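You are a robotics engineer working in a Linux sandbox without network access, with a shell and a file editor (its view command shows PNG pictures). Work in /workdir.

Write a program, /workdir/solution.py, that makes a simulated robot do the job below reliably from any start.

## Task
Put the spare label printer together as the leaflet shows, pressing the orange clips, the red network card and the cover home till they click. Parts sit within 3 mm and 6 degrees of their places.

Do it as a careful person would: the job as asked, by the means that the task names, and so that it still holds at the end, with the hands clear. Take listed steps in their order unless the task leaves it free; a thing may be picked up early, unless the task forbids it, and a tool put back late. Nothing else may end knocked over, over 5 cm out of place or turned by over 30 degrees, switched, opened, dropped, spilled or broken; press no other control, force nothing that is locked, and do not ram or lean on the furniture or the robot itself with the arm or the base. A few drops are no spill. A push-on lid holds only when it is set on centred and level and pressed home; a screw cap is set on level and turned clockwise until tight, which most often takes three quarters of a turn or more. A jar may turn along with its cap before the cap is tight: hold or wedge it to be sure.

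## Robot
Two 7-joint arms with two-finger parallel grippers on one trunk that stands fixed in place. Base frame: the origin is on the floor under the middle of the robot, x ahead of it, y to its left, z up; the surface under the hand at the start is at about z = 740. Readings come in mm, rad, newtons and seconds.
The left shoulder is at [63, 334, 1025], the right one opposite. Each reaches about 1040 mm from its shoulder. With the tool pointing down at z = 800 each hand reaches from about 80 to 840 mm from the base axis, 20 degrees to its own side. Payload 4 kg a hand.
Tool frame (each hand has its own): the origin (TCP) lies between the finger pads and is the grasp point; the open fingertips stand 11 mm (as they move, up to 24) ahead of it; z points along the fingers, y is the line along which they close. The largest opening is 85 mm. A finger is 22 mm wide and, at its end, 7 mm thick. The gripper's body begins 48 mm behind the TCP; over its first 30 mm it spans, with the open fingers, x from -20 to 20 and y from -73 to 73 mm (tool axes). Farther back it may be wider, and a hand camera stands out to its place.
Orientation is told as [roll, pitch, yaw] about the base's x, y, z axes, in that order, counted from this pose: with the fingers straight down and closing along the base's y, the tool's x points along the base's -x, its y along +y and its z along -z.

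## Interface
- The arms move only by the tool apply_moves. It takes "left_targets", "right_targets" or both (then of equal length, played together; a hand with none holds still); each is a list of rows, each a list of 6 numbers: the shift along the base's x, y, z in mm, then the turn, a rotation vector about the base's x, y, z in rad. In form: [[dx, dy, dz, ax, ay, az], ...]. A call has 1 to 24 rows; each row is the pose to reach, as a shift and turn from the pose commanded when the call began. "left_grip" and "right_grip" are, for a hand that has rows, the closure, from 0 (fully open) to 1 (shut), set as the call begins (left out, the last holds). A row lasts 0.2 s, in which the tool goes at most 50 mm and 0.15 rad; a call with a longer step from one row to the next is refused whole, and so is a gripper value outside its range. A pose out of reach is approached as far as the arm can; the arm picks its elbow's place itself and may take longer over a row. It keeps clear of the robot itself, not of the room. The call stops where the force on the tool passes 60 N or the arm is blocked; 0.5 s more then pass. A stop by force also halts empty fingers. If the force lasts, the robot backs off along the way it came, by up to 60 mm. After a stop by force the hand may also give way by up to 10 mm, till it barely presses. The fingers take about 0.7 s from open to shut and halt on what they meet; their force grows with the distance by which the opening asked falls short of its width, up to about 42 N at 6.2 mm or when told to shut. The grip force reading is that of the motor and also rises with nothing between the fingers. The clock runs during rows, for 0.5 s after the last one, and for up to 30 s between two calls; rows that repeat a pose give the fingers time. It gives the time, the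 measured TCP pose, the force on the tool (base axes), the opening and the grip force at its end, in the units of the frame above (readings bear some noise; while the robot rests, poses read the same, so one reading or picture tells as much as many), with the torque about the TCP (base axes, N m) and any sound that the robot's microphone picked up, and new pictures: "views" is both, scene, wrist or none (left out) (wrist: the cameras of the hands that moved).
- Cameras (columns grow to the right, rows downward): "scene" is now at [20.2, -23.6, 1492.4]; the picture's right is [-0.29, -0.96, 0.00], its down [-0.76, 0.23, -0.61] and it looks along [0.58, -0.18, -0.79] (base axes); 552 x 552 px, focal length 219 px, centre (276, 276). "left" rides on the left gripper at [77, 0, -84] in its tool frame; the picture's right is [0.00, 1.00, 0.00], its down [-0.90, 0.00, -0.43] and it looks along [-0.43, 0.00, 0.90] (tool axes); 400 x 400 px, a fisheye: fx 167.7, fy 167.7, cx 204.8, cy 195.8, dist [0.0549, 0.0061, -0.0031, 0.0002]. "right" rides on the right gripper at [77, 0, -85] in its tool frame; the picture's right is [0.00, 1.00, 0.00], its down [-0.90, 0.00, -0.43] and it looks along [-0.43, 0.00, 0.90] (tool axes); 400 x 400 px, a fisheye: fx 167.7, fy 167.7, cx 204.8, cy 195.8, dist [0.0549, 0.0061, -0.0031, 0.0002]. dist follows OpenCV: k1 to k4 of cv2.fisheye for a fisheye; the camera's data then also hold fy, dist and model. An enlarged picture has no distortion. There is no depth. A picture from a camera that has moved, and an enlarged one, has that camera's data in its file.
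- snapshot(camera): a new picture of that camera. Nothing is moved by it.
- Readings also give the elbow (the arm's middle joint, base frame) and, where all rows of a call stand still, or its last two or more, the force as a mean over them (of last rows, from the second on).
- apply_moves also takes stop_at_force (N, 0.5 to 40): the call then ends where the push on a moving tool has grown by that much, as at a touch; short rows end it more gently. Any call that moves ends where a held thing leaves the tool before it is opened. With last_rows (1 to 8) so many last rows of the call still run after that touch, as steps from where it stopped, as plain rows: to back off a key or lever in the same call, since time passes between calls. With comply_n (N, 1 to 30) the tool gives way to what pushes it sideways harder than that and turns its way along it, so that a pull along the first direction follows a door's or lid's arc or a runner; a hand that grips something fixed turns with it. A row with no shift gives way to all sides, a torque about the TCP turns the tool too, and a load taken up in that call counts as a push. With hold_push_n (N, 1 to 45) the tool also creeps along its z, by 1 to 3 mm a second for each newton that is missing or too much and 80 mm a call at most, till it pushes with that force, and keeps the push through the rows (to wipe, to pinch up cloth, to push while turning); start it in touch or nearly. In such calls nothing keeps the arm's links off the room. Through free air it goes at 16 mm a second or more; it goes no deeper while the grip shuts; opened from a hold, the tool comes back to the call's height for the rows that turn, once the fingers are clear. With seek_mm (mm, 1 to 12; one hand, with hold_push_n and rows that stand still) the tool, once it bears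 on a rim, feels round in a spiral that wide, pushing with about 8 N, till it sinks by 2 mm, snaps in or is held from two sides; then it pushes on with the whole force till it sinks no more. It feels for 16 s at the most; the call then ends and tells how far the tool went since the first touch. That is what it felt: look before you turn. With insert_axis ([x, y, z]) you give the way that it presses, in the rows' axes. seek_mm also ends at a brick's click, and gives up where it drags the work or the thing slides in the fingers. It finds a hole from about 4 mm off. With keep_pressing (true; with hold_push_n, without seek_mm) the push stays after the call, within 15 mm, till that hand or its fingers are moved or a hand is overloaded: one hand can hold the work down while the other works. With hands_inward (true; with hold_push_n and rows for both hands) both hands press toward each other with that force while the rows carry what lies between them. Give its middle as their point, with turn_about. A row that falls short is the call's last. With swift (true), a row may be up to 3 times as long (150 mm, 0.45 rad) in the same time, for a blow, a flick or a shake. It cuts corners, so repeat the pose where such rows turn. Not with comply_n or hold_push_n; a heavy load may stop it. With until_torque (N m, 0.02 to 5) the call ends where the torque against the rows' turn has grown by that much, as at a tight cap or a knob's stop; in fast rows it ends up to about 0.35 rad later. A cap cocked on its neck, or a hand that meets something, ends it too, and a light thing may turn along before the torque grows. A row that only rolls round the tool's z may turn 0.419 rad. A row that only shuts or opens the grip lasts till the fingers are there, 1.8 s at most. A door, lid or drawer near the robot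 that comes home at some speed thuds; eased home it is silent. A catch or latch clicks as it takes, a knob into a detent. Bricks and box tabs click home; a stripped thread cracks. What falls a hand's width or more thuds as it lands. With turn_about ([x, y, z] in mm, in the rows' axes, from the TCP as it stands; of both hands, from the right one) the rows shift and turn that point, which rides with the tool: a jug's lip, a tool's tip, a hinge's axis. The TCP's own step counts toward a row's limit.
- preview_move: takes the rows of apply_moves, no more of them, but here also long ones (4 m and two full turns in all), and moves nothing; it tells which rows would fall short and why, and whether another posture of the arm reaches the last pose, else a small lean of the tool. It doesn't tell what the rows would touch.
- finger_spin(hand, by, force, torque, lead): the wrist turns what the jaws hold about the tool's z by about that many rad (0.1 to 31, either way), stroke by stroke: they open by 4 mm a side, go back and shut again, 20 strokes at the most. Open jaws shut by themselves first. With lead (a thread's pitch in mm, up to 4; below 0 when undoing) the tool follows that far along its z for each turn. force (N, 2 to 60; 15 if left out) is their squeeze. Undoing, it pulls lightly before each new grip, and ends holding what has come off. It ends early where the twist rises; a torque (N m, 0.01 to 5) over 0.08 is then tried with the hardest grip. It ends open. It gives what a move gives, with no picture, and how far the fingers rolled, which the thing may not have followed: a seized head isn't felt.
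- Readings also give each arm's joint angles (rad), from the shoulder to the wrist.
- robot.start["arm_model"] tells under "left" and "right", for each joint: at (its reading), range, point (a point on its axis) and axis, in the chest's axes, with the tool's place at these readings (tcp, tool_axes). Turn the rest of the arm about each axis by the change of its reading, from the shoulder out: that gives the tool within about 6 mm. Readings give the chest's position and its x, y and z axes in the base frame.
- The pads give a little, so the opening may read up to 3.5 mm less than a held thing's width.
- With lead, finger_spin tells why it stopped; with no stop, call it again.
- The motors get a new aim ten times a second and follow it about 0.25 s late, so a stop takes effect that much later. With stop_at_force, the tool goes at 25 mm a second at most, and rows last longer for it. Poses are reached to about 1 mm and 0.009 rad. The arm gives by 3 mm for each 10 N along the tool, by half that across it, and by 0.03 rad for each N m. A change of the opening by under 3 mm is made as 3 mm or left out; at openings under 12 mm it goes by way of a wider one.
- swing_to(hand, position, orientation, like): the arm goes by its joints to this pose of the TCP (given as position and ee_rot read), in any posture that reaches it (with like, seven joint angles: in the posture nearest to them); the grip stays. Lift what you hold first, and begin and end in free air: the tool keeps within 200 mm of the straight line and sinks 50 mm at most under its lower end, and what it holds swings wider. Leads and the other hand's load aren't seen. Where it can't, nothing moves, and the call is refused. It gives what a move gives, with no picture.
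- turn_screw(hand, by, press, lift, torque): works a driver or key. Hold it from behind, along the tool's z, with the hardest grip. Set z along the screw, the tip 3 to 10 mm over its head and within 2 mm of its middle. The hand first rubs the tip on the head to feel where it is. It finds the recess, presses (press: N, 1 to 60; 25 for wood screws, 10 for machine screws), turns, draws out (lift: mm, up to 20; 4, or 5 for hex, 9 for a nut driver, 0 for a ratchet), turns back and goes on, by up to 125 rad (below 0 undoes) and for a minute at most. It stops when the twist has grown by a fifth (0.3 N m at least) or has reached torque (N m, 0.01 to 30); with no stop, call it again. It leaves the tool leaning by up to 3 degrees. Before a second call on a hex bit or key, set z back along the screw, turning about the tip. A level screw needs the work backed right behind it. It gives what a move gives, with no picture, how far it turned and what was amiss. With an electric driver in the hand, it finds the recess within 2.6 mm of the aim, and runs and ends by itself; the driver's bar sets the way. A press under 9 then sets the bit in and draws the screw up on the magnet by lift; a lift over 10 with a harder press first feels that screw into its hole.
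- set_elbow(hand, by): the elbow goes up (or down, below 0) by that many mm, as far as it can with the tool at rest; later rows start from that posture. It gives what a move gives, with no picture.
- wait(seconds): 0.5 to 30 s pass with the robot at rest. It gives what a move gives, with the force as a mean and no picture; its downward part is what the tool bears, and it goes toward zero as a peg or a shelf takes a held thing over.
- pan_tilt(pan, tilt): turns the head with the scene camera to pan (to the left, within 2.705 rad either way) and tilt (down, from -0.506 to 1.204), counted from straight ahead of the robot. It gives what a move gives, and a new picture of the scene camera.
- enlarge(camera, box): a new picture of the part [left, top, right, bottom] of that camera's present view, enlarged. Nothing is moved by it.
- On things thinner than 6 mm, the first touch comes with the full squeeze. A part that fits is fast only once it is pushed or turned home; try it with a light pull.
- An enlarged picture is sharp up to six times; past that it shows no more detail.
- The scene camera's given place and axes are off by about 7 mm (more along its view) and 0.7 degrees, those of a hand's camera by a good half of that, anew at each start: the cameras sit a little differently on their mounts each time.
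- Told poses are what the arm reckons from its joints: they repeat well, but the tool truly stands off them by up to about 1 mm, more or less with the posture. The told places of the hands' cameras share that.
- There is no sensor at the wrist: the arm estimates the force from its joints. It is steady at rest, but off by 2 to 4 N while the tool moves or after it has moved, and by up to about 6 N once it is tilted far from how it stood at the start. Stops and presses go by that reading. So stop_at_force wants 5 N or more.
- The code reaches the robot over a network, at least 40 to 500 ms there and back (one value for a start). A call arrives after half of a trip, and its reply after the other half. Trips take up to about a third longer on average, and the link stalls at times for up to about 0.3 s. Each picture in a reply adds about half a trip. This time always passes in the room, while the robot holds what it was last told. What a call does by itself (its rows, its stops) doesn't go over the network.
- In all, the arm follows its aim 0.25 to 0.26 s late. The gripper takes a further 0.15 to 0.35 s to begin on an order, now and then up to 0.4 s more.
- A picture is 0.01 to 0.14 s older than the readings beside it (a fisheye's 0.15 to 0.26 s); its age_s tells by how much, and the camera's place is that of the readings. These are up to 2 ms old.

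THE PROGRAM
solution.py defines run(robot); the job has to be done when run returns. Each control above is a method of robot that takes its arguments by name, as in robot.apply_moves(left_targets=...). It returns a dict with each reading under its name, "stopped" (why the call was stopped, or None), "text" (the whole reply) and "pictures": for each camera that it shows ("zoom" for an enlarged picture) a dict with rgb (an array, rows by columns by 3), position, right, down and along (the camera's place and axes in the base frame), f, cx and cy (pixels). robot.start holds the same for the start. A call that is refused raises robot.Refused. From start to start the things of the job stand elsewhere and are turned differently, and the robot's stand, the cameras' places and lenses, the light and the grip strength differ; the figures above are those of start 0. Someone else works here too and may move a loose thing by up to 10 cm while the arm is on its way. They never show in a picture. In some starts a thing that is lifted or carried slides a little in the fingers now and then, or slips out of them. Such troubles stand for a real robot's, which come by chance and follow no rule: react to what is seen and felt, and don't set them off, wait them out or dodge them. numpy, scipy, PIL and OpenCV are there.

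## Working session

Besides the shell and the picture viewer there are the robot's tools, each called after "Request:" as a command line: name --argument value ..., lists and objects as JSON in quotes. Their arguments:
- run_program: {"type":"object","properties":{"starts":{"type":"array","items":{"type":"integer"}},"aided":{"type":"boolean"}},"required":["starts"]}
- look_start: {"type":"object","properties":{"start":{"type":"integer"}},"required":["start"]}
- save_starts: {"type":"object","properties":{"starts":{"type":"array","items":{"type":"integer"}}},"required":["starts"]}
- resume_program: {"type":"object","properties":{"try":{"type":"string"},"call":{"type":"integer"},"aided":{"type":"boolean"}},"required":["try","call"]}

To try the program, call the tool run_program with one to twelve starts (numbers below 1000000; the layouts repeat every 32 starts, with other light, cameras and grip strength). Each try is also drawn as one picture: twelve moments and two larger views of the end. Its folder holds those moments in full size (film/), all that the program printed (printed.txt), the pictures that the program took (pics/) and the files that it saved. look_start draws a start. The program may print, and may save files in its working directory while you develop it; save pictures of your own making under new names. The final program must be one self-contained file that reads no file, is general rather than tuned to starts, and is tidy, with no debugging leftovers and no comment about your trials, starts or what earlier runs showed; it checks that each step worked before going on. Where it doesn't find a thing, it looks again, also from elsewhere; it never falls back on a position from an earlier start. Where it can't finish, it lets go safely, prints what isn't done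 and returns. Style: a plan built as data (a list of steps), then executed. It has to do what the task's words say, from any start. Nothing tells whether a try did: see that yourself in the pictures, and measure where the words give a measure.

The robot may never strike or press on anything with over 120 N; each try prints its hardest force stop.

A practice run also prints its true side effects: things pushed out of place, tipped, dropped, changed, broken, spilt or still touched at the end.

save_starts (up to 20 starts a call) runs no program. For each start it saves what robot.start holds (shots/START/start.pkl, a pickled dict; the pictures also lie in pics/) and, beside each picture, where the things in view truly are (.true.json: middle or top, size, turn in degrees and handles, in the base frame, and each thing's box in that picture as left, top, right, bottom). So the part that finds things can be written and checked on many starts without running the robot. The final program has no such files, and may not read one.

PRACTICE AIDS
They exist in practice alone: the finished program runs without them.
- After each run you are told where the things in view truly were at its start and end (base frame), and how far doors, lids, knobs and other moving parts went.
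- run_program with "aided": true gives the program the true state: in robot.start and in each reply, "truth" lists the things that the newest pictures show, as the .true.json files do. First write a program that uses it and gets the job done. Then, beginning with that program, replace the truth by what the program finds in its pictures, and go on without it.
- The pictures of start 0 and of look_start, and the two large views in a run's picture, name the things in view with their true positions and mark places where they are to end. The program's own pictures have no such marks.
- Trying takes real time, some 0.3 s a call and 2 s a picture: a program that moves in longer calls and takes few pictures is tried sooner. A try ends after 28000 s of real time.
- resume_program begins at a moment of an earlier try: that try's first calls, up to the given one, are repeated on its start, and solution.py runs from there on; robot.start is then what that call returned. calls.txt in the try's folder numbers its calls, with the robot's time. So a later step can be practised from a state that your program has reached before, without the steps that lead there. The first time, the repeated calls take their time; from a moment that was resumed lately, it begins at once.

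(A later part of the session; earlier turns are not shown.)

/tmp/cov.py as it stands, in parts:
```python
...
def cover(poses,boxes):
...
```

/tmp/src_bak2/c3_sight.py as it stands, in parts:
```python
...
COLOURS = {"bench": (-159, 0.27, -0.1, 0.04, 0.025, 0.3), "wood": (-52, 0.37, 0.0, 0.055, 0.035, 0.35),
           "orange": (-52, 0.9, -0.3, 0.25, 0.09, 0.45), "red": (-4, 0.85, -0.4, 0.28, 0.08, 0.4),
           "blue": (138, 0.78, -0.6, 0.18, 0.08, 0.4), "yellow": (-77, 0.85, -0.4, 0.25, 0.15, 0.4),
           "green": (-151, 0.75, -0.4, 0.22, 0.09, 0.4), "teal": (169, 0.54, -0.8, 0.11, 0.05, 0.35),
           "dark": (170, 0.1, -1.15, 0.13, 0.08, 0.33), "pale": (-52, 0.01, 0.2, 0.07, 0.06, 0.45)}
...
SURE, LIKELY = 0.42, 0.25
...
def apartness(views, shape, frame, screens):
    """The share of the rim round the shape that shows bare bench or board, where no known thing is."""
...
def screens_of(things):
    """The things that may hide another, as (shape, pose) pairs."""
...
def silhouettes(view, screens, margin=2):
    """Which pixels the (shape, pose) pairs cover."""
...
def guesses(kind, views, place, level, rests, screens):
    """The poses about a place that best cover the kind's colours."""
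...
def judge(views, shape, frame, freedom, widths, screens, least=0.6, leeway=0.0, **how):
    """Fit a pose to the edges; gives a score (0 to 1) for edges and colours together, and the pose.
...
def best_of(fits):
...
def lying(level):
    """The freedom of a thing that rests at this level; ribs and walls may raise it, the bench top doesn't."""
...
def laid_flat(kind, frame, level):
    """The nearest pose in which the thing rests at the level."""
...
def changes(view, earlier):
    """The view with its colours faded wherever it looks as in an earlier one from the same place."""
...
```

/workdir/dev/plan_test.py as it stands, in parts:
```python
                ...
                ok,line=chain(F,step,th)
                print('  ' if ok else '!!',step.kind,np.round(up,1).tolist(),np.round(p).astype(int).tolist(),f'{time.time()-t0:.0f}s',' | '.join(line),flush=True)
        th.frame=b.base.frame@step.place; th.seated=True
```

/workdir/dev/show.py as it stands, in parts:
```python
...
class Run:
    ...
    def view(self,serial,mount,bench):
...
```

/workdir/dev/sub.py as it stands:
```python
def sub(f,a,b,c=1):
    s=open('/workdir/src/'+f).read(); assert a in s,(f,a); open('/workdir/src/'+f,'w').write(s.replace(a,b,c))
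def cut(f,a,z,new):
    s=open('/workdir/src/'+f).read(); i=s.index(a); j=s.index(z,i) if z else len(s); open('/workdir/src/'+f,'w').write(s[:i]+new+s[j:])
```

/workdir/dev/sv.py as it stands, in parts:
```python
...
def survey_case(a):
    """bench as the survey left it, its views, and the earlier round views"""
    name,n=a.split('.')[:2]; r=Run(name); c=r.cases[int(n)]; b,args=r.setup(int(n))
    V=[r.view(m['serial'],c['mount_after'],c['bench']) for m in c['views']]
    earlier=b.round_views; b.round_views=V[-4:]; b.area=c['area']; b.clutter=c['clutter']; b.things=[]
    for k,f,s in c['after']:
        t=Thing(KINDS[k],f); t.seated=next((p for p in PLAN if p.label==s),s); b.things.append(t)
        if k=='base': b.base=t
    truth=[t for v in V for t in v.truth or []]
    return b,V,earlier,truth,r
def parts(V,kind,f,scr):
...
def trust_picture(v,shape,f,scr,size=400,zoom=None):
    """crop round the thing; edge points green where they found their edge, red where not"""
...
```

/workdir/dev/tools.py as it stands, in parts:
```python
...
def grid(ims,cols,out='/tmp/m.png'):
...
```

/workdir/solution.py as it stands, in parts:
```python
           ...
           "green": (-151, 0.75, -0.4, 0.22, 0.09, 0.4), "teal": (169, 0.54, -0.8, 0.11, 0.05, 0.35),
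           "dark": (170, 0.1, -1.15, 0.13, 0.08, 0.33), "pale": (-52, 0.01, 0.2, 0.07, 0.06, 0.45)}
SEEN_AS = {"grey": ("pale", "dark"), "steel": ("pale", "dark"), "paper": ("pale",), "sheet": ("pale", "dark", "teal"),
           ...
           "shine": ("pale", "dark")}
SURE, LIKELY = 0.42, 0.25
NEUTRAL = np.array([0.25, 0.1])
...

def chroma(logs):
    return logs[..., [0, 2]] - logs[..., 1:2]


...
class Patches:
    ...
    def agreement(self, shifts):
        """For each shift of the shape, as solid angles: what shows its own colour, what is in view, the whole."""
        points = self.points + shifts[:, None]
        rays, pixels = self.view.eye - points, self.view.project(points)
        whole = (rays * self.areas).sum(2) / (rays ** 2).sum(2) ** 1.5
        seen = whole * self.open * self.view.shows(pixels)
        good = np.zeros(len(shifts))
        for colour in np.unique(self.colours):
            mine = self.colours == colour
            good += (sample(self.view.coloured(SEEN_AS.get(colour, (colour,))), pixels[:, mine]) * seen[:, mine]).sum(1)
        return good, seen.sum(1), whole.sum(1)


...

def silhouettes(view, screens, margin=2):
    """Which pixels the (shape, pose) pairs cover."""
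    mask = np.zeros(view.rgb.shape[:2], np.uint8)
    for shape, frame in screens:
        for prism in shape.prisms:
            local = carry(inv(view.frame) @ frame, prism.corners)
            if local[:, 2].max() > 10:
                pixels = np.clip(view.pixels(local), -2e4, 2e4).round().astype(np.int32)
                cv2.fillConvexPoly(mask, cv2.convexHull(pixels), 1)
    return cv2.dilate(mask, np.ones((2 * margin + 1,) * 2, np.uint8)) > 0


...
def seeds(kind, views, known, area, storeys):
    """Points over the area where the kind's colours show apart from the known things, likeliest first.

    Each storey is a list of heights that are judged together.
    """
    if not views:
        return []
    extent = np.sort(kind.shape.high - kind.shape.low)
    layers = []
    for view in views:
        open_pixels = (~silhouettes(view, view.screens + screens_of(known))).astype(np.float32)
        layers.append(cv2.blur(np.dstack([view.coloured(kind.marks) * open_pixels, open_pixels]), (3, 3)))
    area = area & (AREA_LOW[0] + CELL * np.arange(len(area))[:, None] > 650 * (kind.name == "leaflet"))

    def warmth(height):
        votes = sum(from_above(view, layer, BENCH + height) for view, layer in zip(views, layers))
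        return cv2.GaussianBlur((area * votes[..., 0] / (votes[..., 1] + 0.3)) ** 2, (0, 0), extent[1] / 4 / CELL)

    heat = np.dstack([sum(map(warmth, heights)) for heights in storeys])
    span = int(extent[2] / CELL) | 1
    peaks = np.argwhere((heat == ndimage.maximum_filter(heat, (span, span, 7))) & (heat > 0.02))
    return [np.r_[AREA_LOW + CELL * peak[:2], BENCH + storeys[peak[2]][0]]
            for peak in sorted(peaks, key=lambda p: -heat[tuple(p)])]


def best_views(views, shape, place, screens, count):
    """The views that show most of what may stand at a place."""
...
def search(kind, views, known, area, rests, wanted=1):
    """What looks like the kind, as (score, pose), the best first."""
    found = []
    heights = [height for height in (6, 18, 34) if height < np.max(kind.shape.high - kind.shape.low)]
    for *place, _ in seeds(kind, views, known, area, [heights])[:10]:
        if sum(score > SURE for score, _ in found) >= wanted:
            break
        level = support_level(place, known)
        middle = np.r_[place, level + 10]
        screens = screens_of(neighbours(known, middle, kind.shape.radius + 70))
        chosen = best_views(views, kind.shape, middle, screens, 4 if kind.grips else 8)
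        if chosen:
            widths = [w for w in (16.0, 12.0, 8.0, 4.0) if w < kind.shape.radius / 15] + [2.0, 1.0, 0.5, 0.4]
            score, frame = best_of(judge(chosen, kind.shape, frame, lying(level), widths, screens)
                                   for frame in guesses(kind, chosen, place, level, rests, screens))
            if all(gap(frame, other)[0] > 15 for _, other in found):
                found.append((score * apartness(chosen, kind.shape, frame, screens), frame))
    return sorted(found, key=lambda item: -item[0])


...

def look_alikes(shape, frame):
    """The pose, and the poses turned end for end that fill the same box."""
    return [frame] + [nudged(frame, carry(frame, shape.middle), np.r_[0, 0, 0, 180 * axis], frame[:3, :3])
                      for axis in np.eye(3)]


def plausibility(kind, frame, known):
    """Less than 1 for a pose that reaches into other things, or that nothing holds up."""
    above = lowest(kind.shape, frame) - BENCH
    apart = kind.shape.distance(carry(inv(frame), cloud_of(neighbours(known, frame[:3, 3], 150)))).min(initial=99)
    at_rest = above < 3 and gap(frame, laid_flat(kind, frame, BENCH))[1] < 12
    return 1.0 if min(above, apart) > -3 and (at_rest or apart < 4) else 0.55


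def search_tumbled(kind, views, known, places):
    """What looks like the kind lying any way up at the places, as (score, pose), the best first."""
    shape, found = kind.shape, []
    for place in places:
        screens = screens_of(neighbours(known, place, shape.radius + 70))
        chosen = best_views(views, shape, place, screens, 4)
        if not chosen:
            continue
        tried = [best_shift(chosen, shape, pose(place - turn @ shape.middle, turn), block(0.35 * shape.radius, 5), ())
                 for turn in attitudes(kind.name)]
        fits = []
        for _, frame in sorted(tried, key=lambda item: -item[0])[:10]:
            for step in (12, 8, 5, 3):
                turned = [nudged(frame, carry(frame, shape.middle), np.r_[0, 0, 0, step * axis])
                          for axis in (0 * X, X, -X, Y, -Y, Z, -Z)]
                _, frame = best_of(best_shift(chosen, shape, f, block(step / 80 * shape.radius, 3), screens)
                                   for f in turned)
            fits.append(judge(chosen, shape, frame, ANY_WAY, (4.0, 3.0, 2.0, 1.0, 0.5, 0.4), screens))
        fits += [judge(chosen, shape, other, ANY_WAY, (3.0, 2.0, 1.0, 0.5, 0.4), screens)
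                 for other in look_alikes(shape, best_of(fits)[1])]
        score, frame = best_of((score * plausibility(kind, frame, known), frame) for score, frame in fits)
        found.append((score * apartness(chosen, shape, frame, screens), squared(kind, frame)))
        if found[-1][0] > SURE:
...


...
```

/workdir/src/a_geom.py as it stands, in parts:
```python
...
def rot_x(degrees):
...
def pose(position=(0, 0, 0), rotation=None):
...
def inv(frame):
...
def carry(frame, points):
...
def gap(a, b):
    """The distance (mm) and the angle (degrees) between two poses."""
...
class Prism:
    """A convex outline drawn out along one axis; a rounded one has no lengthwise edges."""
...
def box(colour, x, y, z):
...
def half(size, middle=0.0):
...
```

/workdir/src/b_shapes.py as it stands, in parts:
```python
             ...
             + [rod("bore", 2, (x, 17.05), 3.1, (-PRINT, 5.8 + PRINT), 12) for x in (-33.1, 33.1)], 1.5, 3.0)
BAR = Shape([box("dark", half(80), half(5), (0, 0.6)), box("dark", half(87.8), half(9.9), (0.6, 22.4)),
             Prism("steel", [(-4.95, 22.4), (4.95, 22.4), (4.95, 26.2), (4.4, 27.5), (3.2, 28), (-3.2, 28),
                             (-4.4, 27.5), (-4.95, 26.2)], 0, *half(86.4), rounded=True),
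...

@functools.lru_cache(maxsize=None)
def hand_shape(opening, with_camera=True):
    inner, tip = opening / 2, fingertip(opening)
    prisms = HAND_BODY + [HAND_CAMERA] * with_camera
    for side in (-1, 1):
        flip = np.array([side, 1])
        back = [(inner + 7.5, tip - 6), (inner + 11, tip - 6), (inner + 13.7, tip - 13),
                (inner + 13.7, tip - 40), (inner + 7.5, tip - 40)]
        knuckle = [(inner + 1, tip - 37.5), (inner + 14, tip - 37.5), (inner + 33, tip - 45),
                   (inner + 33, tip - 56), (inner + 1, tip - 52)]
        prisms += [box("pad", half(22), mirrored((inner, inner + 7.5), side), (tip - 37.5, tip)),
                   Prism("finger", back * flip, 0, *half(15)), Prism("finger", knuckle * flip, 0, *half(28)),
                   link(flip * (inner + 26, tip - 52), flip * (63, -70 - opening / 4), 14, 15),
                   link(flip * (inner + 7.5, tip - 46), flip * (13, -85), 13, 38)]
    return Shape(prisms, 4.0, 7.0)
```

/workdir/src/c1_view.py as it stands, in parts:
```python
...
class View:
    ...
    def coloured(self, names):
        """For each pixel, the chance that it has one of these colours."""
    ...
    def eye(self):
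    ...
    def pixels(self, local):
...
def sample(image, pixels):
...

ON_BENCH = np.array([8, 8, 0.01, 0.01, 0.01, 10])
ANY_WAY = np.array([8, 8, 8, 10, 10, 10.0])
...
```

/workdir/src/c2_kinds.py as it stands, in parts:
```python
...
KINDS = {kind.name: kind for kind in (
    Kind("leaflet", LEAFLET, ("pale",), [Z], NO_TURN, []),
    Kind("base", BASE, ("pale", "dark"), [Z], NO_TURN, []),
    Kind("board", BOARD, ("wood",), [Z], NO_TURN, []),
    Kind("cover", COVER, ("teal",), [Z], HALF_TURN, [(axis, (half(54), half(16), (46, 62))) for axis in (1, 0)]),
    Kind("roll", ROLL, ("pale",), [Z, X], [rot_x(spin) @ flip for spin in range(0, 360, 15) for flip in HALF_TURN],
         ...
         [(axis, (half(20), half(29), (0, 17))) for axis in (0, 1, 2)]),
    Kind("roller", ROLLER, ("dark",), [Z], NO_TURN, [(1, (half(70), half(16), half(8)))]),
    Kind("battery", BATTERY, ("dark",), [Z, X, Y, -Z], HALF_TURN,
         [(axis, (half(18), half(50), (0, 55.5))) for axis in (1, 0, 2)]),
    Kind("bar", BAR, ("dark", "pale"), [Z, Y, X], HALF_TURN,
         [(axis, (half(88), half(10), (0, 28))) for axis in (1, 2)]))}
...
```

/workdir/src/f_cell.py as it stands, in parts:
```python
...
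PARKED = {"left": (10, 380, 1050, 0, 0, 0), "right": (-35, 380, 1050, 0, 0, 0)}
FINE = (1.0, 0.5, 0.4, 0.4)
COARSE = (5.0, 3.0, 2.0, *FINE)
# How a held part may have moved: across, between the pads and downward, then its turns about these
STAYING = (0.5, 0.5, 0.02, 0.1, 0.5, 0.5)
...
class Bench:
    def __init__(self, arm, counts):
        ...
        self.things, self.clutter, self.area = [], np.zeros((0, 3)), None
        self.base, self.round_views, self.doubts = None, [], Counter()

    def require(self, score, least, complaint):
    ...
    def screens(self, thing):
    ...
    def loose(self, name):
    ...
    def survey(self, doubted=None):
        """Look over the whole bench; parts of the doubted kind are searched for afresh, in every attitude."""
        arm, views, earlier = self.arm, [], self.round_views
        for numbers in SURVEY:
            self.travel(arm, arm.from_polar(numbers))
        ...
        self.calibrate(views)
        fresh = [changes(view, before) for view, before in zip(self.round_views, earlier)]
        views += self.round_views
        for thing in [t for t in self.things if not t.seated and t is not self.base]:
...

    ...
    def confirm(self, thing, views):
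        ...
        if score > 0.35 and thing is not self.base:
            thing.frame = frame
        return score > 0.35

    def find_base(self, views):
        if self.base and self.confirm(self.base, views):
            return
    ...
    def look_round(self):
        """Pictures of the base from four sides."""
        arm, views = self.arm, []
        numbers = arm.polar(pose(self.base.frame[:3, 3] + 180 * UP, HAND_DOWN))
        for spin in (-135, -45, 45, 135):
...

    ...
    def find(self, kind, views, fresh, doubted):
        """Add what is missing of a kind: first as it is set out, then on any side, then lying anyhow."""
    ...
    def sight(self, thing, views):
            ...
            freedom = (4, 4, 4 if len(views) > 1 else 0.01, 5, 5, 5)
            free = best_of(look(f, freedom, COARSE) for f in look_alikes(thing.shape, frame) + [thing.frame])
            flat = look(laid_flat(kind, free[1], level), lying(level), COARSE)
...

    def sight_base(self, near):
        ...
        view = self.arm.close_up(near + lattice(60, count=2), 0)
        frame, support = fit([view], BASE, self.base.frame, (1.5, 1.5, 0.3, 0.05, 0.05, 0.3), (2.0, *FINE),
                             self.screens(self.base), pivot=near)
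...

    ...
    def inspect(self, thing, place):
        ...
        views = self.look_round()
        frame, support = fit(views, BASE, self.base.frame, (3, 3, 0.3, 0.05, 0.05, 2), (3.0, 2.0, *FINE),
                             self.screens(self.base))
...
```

View /tmp/m.png

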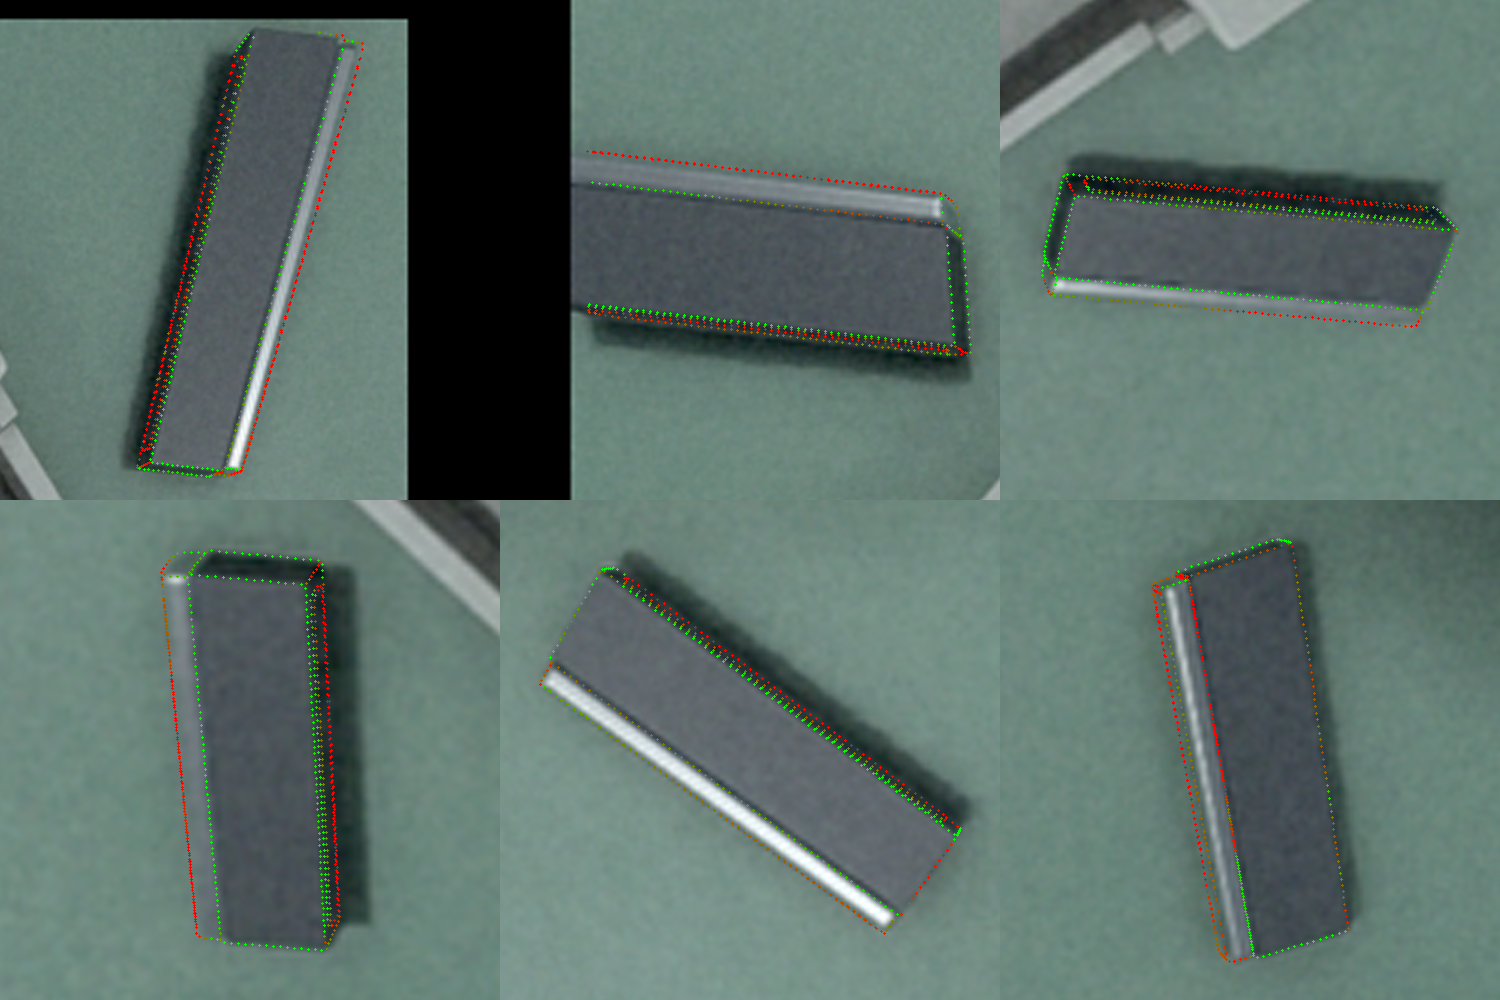

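```bash
cd /workdir; export OMP_NUM_THREADS=1; cat > /tmp/ed.py <<'EOF'
exec(open('/workdir/dev/sub.py').read())
sub('b_shapes.py','box("dark", half(80), half(5), (0, 0.6))','box("dark", half(0.5), half(0.5), (0, 0.6))')
cut('c3_sight.py','           "dark": (170','SURE, LIKELY','''           "dark": (170, 0.1, -1.15, 0.13, 0.08, 0.33), "slate": (127, 0.1, -0.6, 0.045, 0.04, 0.3),
           "pale": (-52, 0.01, 0.2, 0.07, 0.06, 0.45)}
DARKS, GREYS = ("dark", "slate"), ("pale", "dark", "slate")
SEEN_AS = {"dark": DARKS, "grey": GREYS, "steel": GREYS, "shine": GREYS, "paper": ("pale", "slate"),
           "sheet": (*GREYS, "teal"), "pane": (*DARKS, "teal"), "bore": (*GREYS, "wood"),
           "pine": ("green",), "skirt": ("orange",)}
''')
sub('c2_kinds.py','ROLLER, ("dark",)','ROLLER, ("dark", "slate")')
sub('c2_kinds.py','BATTERY, ("dark",)','BATTERY, ("dark", "slate", "yellow")')
sub('c2_kinds.py','BAR, ("dark", "pale")','BAR, ("dark", "slate", "pale")')
sub('c2_kinds.py','BASE, ("pale", "dark")','BASE, ("dark", "slate", "pale")')
EOF
python3 /tmp/ed.py; cat > dev/falls.py <<'EOF'
exec(open('/workdir/dev/sv.py').read())
import re
def reference(r,n):
    """the round views of the last inspection, or of the first survey"""
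    c=[c for c in r.cases.values() if c['n']<n and (c['fn']=='inspect' or c['n']==1)][-1]
    return [r.view(m['serial'],c['mount_after'],c['bench']) for m in c['views'][-4:]]
def prepared(a):
    name,n,kind=a.split('.')[:3]; b,V,earlier,truth,r=survey_case(a); k=KINDS[kind]
    b.things=[t for t in b.things if t.seated or t.kind is not k]
    real=[]
    for t in truth:
        if NAMES.get(t['name'])==kind and all(np.linalg.norm(np.subtract(t['centre'],o['centre']))>4 for o in real) and all(np.linalg.norm(t['centre']-s.middle)>5 for s in b.things if s.kind is k): real.append(t)
    return b,V,reference(r,int(n)),real,k
def tilt_of(k,f):
    return np.degrees(np.arccos(np.clip(f[2,2],-1,1)))
def test(a):
    global note
    b,V,ref,real,k=prepared(a); log=[]; note=lambda w,*x:log.append(w); t0=time.time()
    fresh=[changes(v,e) for v,e in zip(b.round_views,ref)]
    b.find(k,V,fresh,True); out=[]
    for t in real:
        mine=min(b.loose(k.name),key=lambda s:np.linalg.norm(s.middle-t['centre']),default=None)
        e=np.linalg.norm(mine.middle-t['centre']) if mine else 999
        out.append(f"{'ok' if e<3 else 'MISS'} {np.round(t['centre']).astype(int).tolist()} e {e:.1f} tilt {t.get('tilt',0)}/{tilt_of(k,mine.frame) if mine else 0:.0f}")
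    print(a,f'{time.time()-t0:.0f}s',len(log),log[-1].split(' ',2)[2][:24],' | '.join(out),flush=True)
    return b,V,real,k
if sys.argv[0].endswith('falls.py'):
    for a in sys.argv[1:]: test(a)
EOF
cat > dev/falls.txt <<'EOF'
021_start8.5.roller
021_start8.17.clip
021_start8.33.clip
021_start8.51.head
021_start8.68.bar
021_start8.69.bar
021_start9.5.roller
021_start9.17.clip
021_start9.26.clip
021_start9.51.bar
021_start9.64.roll
021_start9.80.guide
021_start9.128.guide
021_start9.156.card
020_start1.77.card
020_start1.101.battery
EOF
cat > dev/par.sh <<'EOF'
#!/bin/bash
# par.sh script args...: the arguments shared out over two processes
export OMP_NUM_THREADS=1 OPENBLAS_NUM_THREADS=1; s=$1; shift; a=(); b=(); i=0
for x in "$@"; do if (( i++ % 2 )); then b+=("$x"); else a+=("$x"); fi; done
python3 $s "${a[@]}" > /tmp/pa 2>&1 & python3 $s "${b[@]}" > /tmp/pb 2>&1; wait; cat /tmp/pa /tmp/pb | sort -s -k1,1V
EOF
chmod +x dev/par.sh; dev/par.sh dev/falls.py $(cat dev/falls.txt)
```

```text
020_start1.77.card 4s 1 [0.66, 0.11] ok [489, 60, 746] e 0.1 tilt 90/90
020_start1.101.battery 4s 1 [0.51] ok [570, -494, 768] e 0.4 tilt 0/0
021_start8.5.roller 37s 4 [0.27, 0.15, 0.12, 0.07, ok [612, -253, 785] e 0.9 tilt 119/29
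021_start8.17.clip 4s 1 [0.5, 0.47] ok [522, -436, 748] e 0.8 tilt 0/0 | ok [526, -351, 748] e 1.1 tilt 0/0
021_start8.33.clip 6s 2 [0.6, 0.01, 0.01, 0.0, 0 ok [418, -413, 750] e 0.2 tilt 90/90
021_start8.51.head 40s 4 [0.4, 0.14, 0.11, 0.07,  ok [650, -451, 757] e 0.7 tilt 127/127
021_start8.68.bar 50s 4 [0.2, 0.16, 0.13, 0.1, 0 MISS [643, -392, 788] e 999.0 tilt 78/0
021_start8.69.bar 51s 4 [0.25, 0.16, 0.11, 0.1,  ok [643, -392, 788] e 1.0 tilt 78/80
021_start9.5.roller 20s 3 [0.49, 0.2, 0.17, 0.1, 0 ok [553, -160, 775] e 1.2 tilt 73/17
021_start9.17.clip 51s 4 [0.41, 0.34, 0.02, 0.02, ok [462, -574, 748] e 0.5 tilt 0/0 | ok [502, -280, 760] e 0.5 tilt 0/85
021_start9.26.clip 38s 4 [0.03, 0.02, 0.02, 0.01, MISS [502, -280, 760] e 999.0 tilt 0/0
021_start9.51.bar 10s 2 [0.43, 0.09, 0.07, 0.07, MISS [407, -317, 745] e 5.6 tilt 90/90
021_start9.64.roll 38s 4 [0.37, 0.12, 0.09, 0.08, ok [638, -265, 793] e 0.9 tilt 37/53
021_start9.80.guide 10s 2 [0.78, 0.66, 0.08] ok [480, -102, 748] e 0.4 tilt 90/90 | ok [889, -24, 767] e 1.2 tilt 0/0
021_start9.128.guide 20s 3 [0.69, 0.48] ok [618, -353, 803] e 1.3 tilt 0/0 | ok [889, -24, 767] e 1.5 tilt 0/0
021_start9.156.card 35s 4 [0.36, 0.11, 0.1, 0.08] ok [629, -235, 796] e 0.6 tilt 3/3
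```

```bash
cd /workdir; export OMP_NUM_THREADS=1; cat > /tmp/t7.py <<'EOF'
exec(open('/workdir/dev/falls.py').read())
ims=[]
for a in sys.argv[2:]:
    b,V,real,k=test(a); t=b.loose(k.name)[-1]; scr=b.screens(t); W=best_views(V,k.shape,t.middle,scr,4)
    print('   ',parts(W,k,t.frame,scr),[V.index(v) for v in W],'plaus',plausibility(k,t.frame,[x for x in b.things if x is not t]))
    ims+=[trust_picture(v,k.shape,t.frame,scr,330) for v in (W+W)[:4]]
grid(ims,4,sys.argv[1])
EOF
(python3 /tmp/t7.py /tmp/m1.png 021_start8.5.roller 021_start8.69.bar 021_start9.51.bar & python3 /tmp/t7.py /tmp/m2.png 021_start9.17.clip 021_start8.51.head; wait); python3 -c "
from PIL import Image; import numpy as np
Image.fromarray(np.vstack([np.array(Image.open(f'/tmp/m{i}.png')) for i in (1,2)])).save('/tmp/m.png')"
```

```text
021_start8.5.roller 40s 4 [0.27, 0.15, 0.12, 0.07, ok [612, -253, 785] e 0.9 tilt 119/29
021_start9.17.clip 52s 4 [0.41, 0.34, 0.02, 0.02, ok [462, -574, 748] e 0.5 tilt 0/0 | ok [502, -280, 760] e 0.5 tilt 0/85
    sup 0.70 like 0.97 apart 0.97 [31, 30, 28, 11] plaus 1.0
021_start8.69.bar 52s 4 [0.25, 0.16, 0.11, 0.1,  ok [643, -392, 788] e 1.0 tilt 78/80
    sup 0.40 like 0.92 apart 0.80 [31, 28, 12, 13] plaus 1.0
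021_start8.51.head 41s 4 [0.4, 0.14, 0.11, 0.07,  ok [650, -451, 757] e 0.7 tilt 127/127
    sup 0.75 like 0.51 apart 0.91 [28, 29, 14, 21] plaus 1.0
    sup 0.63 like 0.97 apart 0.97 [28, 29, 31, 30] plaus 1.0
021_start9.51.bar 9s 2 [0.43, 0.09, 0.07, 0.07, MISS [407, -317, 745] e 5.6 tilt 90/90
    sup 0.63 like 0.85 apart 0.82 [28, 31, 29, 30] plaus 1.0
```

View /tmp/m.png

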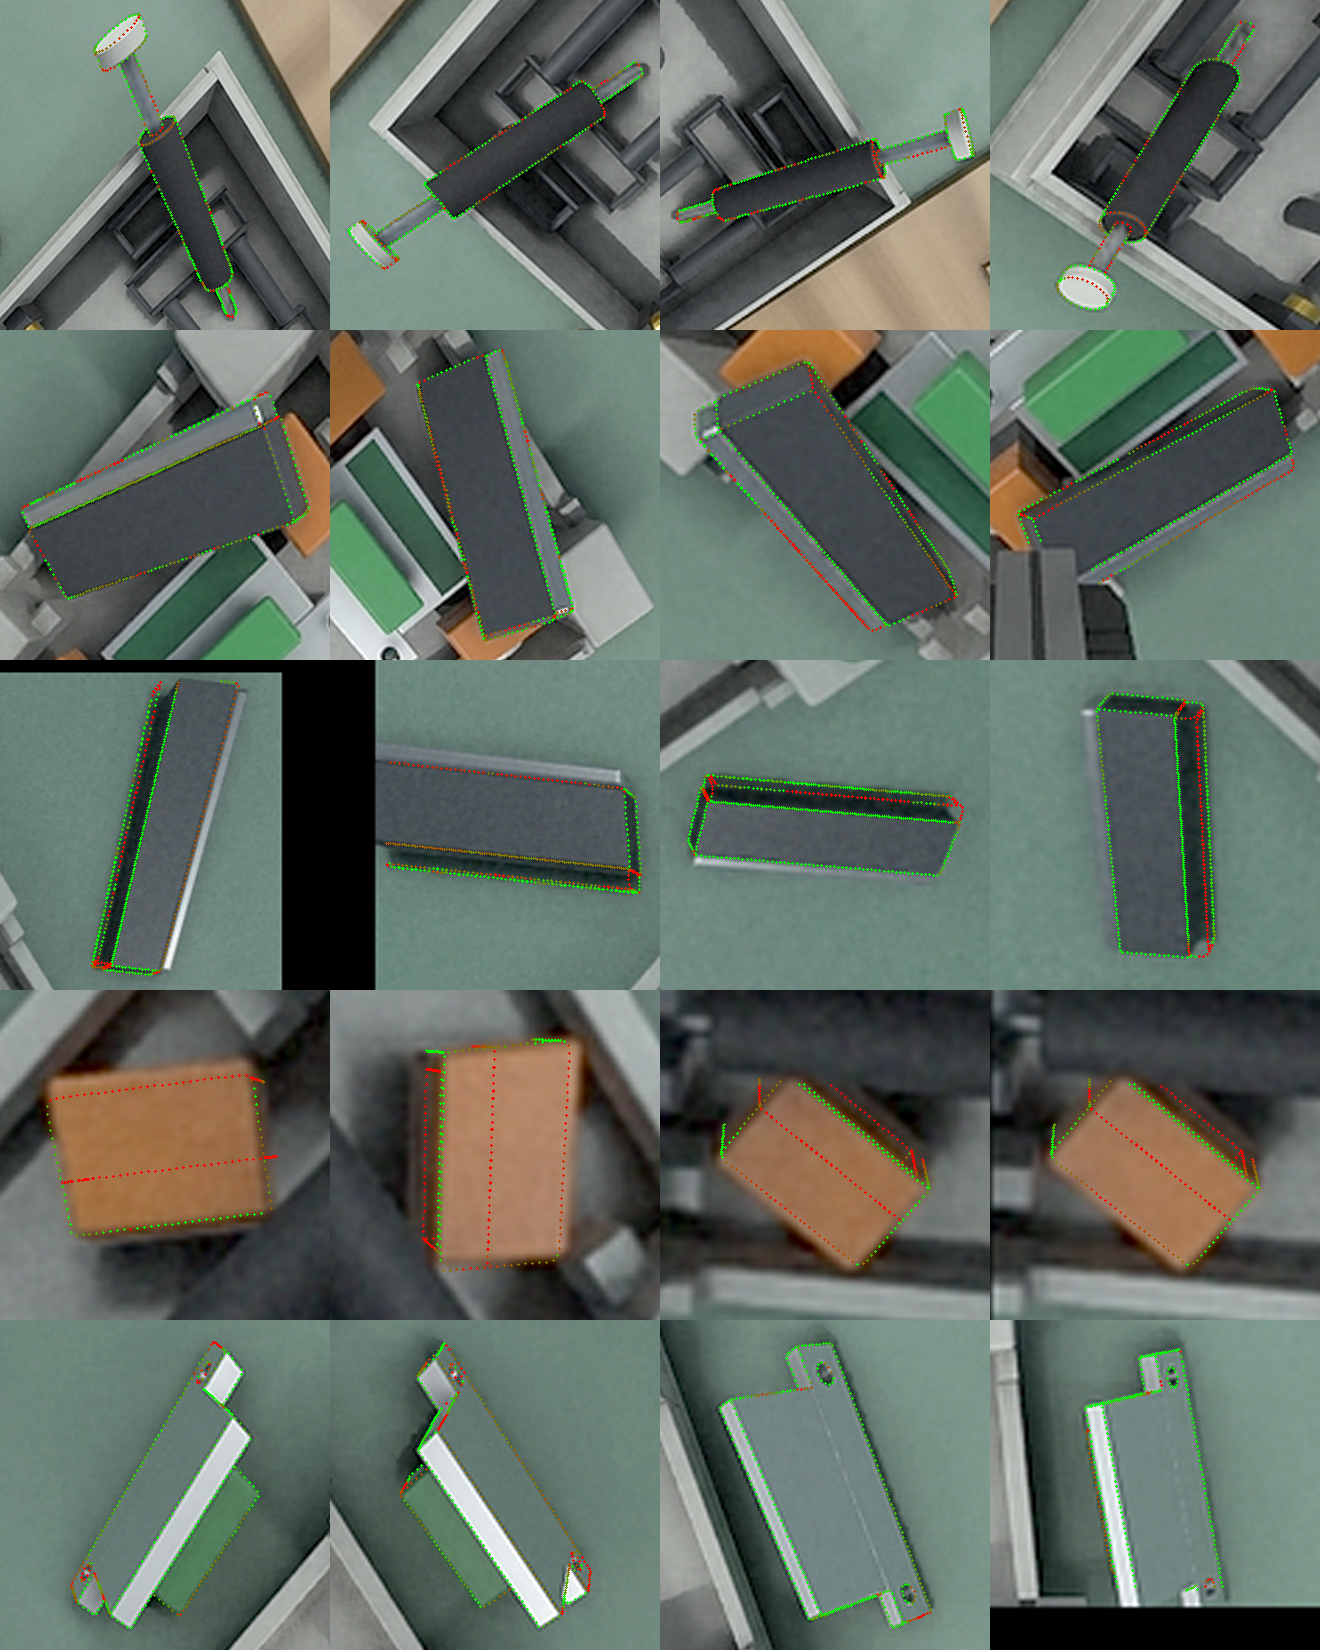

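```bash
cd /workdir; export OMP_NUM_THREADS=1; cat > /tmp/ed.py <<'EOF'
exec(open('/workdir/dev/sub.py').read())
cut('b_shapes.py','             Prism("steel", [(-4.95, 22.4)','ROLL = ','''             Prism("steel", [(-4.95, 22.4), (4.95, 22.4), (4.95, 26.5), (3.3, 28), (-3.3, 28), (-4.95, 26.5)], 0,
                   *half(86))], 1.5, 3.0)
''')
sub('c3_sight.py','"steel": GREYS, "shine": GREYS,','"steel": GREYS,')
# masks by colour
sub('c3_sight.py','''def silhouettes(view, screens, margin=2):
    """Which pixels the (shape, pose) pairs cover."""
    mask = np.zeros(view.rgb.shape[:2], np.uint8)
    for shape, frame in screens:
        for prism in shape.prisms:
            local = carry(inv(view.frame) @ frame, prism.corners)
            if local[:, 2].max() > 10:
''','''def silhouettes(view, screens, margin=2, colours=COLOURS):
    """Which pixels the (shape, pose) pairs cover with parts that may look like these colours."""
    mask = np.zeros(view.rgb.shape[:2], np.uint8)
    for shape, frame in screens:
        for prism in shape.prisms:
            local = carry(inv(view.frame) @ frame, prism.corners)
            if local[:, 2].max() > 10 and set(looks(prism.colour)) & set(colours):
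''')
sub('c3_sight.py','''"skirt": ("orange",)}
''','''"skirt": ("orange",), "hand": tuple(COLOURS)}
''')
sub('c3_sight.py','''def chroma(logs):''','''def looks(colour):
    return SEEN_AS.get(colour, (colour,))


def chroma(logs):''')
sub('c3_sight.py','good += (sample(self.view.coloured(SEEN_AS.get(colour, (colour,))), pixels[:, mine]) * seen[:, mine]).sum(1)','good += (sample(self.view.coloured(looks(colour)), pixels[:, mine]) * seen[:, mine]).sum(1)')
sub('c3_sight.py','(~silhouettes(view, view.screens + screens_of(known))).astype','(~silhouettes(view, view.screens + screens_of(known), 2, kind.marks)).astype')
s=open('/workdir/src/b_shapes.py').read().replace('"pad"','"hand"').replace('"finger"','"hand"'); open('/workdir/src/b_shapes.py','w').write(s)
cut('c3_sight.py','def look_alikes','def plausibility','''@functools.lru_cache(maxsize=None)
def mix_ups(name):
    """The turns, none of them a symmetry, after which a part fills about the same box."""
    kind = KINDS[name]
    extent, kept = kind.shape.high - kind.shape.low, [np.eye(3)]
    same = kind.turns + [rot_x(spin) for spin in (90, 180, 270) if name == "roller"]
    for turn in Rotation.create_group("O").as_matrix():
        if np.abs(np.abs(turn) @ extent - extent).max() < 7 and not any(
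                np.allclose(turn, other @ alike, atol=0.01) for other in kept for alike in same):
            kept.append(turn)
    return kept


def look_alikes(kind, frame):
    """The pose, and the poses that it may be mistaken for."""
    return [frame @ pose(kind.shape.middle - turn @ kind.shape.middle, turn) for turn in mix_ups(kind.name)]


''')
sub('f_cell.py','look_alikes(thing.shape, frame)','look_alikes(kind, frame)')
sub('c3_sight.py','''            fits.append(judge(chosen, shape, frame, ANY_WAY, (4.0, 3.0, 2.0, 1.0, 0.5, 0.4), screens))
        fits += [judge(chosen, shape, other, ANY_WAY, (3.0, 2.0, 1.0, 0.5, 0.4), screens)
                 for other in look_alikes(shape, best_of(fits)[1])]
''','''            fits.append(look(frame, widths=COARSE))
        fits += [look(other, widths=widths) for other in look_alikes(kind, best_of(fits)[1])
                 for widths in (COARSE, MEDIUM)]
''')
sub('c3_sight.py','''        fits = []
        for _, frame''','''        fits, look = [], functools.partial(judge, chosen, shape, freedom=ANY_WAY, screens=screens, leeway=0.4)
        for _, frame''')
cut('c3_sight.py','''            widths = [w for w in (16.0''','''            if all(gap(frame, other)''','''            look = functools.partial(judge, chosen, kind.shape, freedom=lying(level), screens=screens, leeway=0.2)
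            widths = (*(w for w in (16.0, 12.0, 8.0, 4.0) if w < kind.shape.radius / 15), *MEDIUM)
            fits = [look(frame, widths=widths) for frame in guesses(kind, chosen, place, level, rests, screens)]
            if kind.grips and best_of(fits)[0] > 0.15:
                fits += [look(laid_flat(kind, other, level), widths=widths)
                         for other in look_alikes(kind, best_of(fits)[1]) for widths in (COARSE, MEDIUM)]
            score, frame = best_of((score * apartness(chosen, kind.shape, frame, screens), frame)
                                   for score, frame in fits if score >= 0.7 * best_of(fits)[0])
''')
sub('c3_sight.py','''                found.append((score * apartness(chosen, kind.shape, frame, screens), frame))''','''                found.append((score, frame))''')
sub('f_cell.py','''FINE = (1.0, 0.5, 0.4, 0.4)
COARSE = (5.0, 3.0, 2.0, *FINE)
''','')
sub('c1_view.py','''ON_BENCH = np.array''','''# How far off (mm) edges are looked for in the rounds of a fit, and how freely a pose may move (mm, degrees)
FINE = (1.0, 0.5, 0.4, 0.4)
MEDIUM = (2.0, *FINE)
COARSE = (5.0, 3.0, *MEDIUM)
ON_BENCH = np.array''')
s=open('/workdir/src/f_cell.py').read().replace('(3.0, 2.0, *FINE)','(3.0, *MEDIUM)').replace('(2.0, *FINE)','MEDIUM'); open('/workdir/src/f_cell.py','w').write(s)
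# the reference pictures of the base are those from before the mishap
sub('f_cell.py','''        arm, views, earlier = self.arm, [], self.round_views
''','''        arm, views = self.arm, []
''')
sub('f_cell.py','''        fresh = [changes(view, before) for view, before in zip(self.round_views, earlier)]
''','''        fresh = [changes(view, before) for view, before in zip(self.round_views, self.tidy_views)]
        self.tidy_views = self.tidy_views or self.round_views
''')
sub('f_cell.py','''        self.base, self.round_views, self.doubts = None, [], Counter()
''','''        self.base, self.doubts = None, Counter()
        # the latest pictures round the base, and the latest in which nothing lay astray in it
        self.round_views, self.tidy_views = [], []
''')
sub('f_cell.py','''            thing.frame = frame
        return thing.frame is home
''','''            thing.frame = frame
            return False
        self.tidy_views = views
        return True
''')
EOF
python3 /tmp/ed.py;  dev/par.sh dev/falls.py $(cat dev/falls.txt); cat /tmp/d.py
```

```text
020_start1.77.card 5s 1 [0.67, 0.14] ok [489, 60, 746] e 0.1 tilt 90/90
020_start1.101.battery 5s 1 [0.52] ok [570, -494, 768] e 0.4 tilt 0/0
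021_start8.5.roller 41s 4 [0.3, 0.16, 0.16, 0.12,  ok [612, -253, 785] e 0.9 tilt 119/29
021_start8.17.clip 7s 1 [0.52, 0.49] ok [522, -436, 748] e 0.8 tilt 0/0 | ok [526, -351, 748] e 1.1 tilt 0/0
021_start8.33.clip 4s 1 [0.63] ok [418, -413, 750] e 0.2 tilt 90/90
021_start8.51.head 27s 3 [0.48, 0.28, 0.09, 0.02, ok [650, -451, 757] e 0.7 tilt 127/127
021_start8.68.bar 52s 4 [0.21, 0.15, 0.15, 0.13, MISS [643, -392, 788] e 999.0 tilt 78/0
021_start8.69.bar 54s 4 [0.25, 0.17, 0.15, 0.13, ok [643, -392, 788] e 0.9 tilt 78/81
021_start9.5.roller 24s 3 [0.52, 0.2, 0.2, 0.11, 0 ok [553, -160, 775] e 1.2 tilt 73/17
021_start9.17.clip 34s 4 [0.45, 0.39, 0.19] ok [462, -574, 748] e 0.4 tilt 0/3 | ok [502, -280, 760] e 0.4 tilt 0/0
021_start9.26.clip 59s 4 [0.42, 0.23, 0.16, 0.16, ok [502, -280, 760] e 2.1 tilt 0/8
021_start9.51.bar 10s 2 [0.5, 0.1, 0.09, 0.09, 0 ok [407, -317, 745] e 0.7 tilt 90/90
021_start9.64.roll 37s 4 [0.37, 0.16, 0.11, 0.1,  ok [638, -265, 793] e 1.0 tilt 37/53
021_start9.80.guide 15s 2 [0.78, 0.66] ok [480, -102, 748] e 0.4 tilt 90/90 | ok [889, -24, 767] e 1.2 tilt 0/0
021_start9.128.guide 32s 3 [0.69, 0.48, 0.28] ok [618, -353, 803] e 1.3 tilt 0/0 | ok [889, -24, 767] e 1.5 tilt 0/0
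021_start9.156.card 45s 4 [0.38, 0.38, 0.12, 0.11, MISS [629, -235, 796] e 18.9 tilt 3/0
exec(open('dev/tools.py').read())
def err(kind,F,G):
    if kind.name=='roller': return np.linalg.norm(F[:3,3]-G[:3,3]),np.degrees(np.arccos(np.clip(F[:3,0]@G[:3,0],-1,1)))
    return np.linalg.norm(carry(F,kind.shape.middle)-carry(G,kind.shape.middle)),min(gap(F@pose(rotation=t),G)[1] for t in kind.turns)
for s in map(int,sys.argv[1:]):
    t0=time.time()
    V=dataset(s,'s*'); b=bench_colour(V)
    for v in V: v.bench=b
    A=bench_extent(V); T=fitted(s); known=[]; line=[]
    for kind in KINDS.values():
        n=2 if kind.name in('clip','guide') else 1; t1=time.time()
        found=search(kind,V,known,A,kind.rests[:1],n)
        for k,(sc,F) in enumerate(found):
            e=min([err(kind,F,G) for m,sh,G in T if m==kind.name]+[(999,0)])
            if k<n and sc>LIKELY: known.append(Thing(kind,F)); line.append(f'{kind.name} {sc:.2f}'+(f' !!{e[0]:.0f}/{e[1]:.0f}' if e[0]>2.5 or e[1]>4 else ''))
            elif k<=n: line[-1]+=f' ({sc:.2f})'
    print(s,round(time.time()-t0),'s',', '.join(line),flush=True)
```

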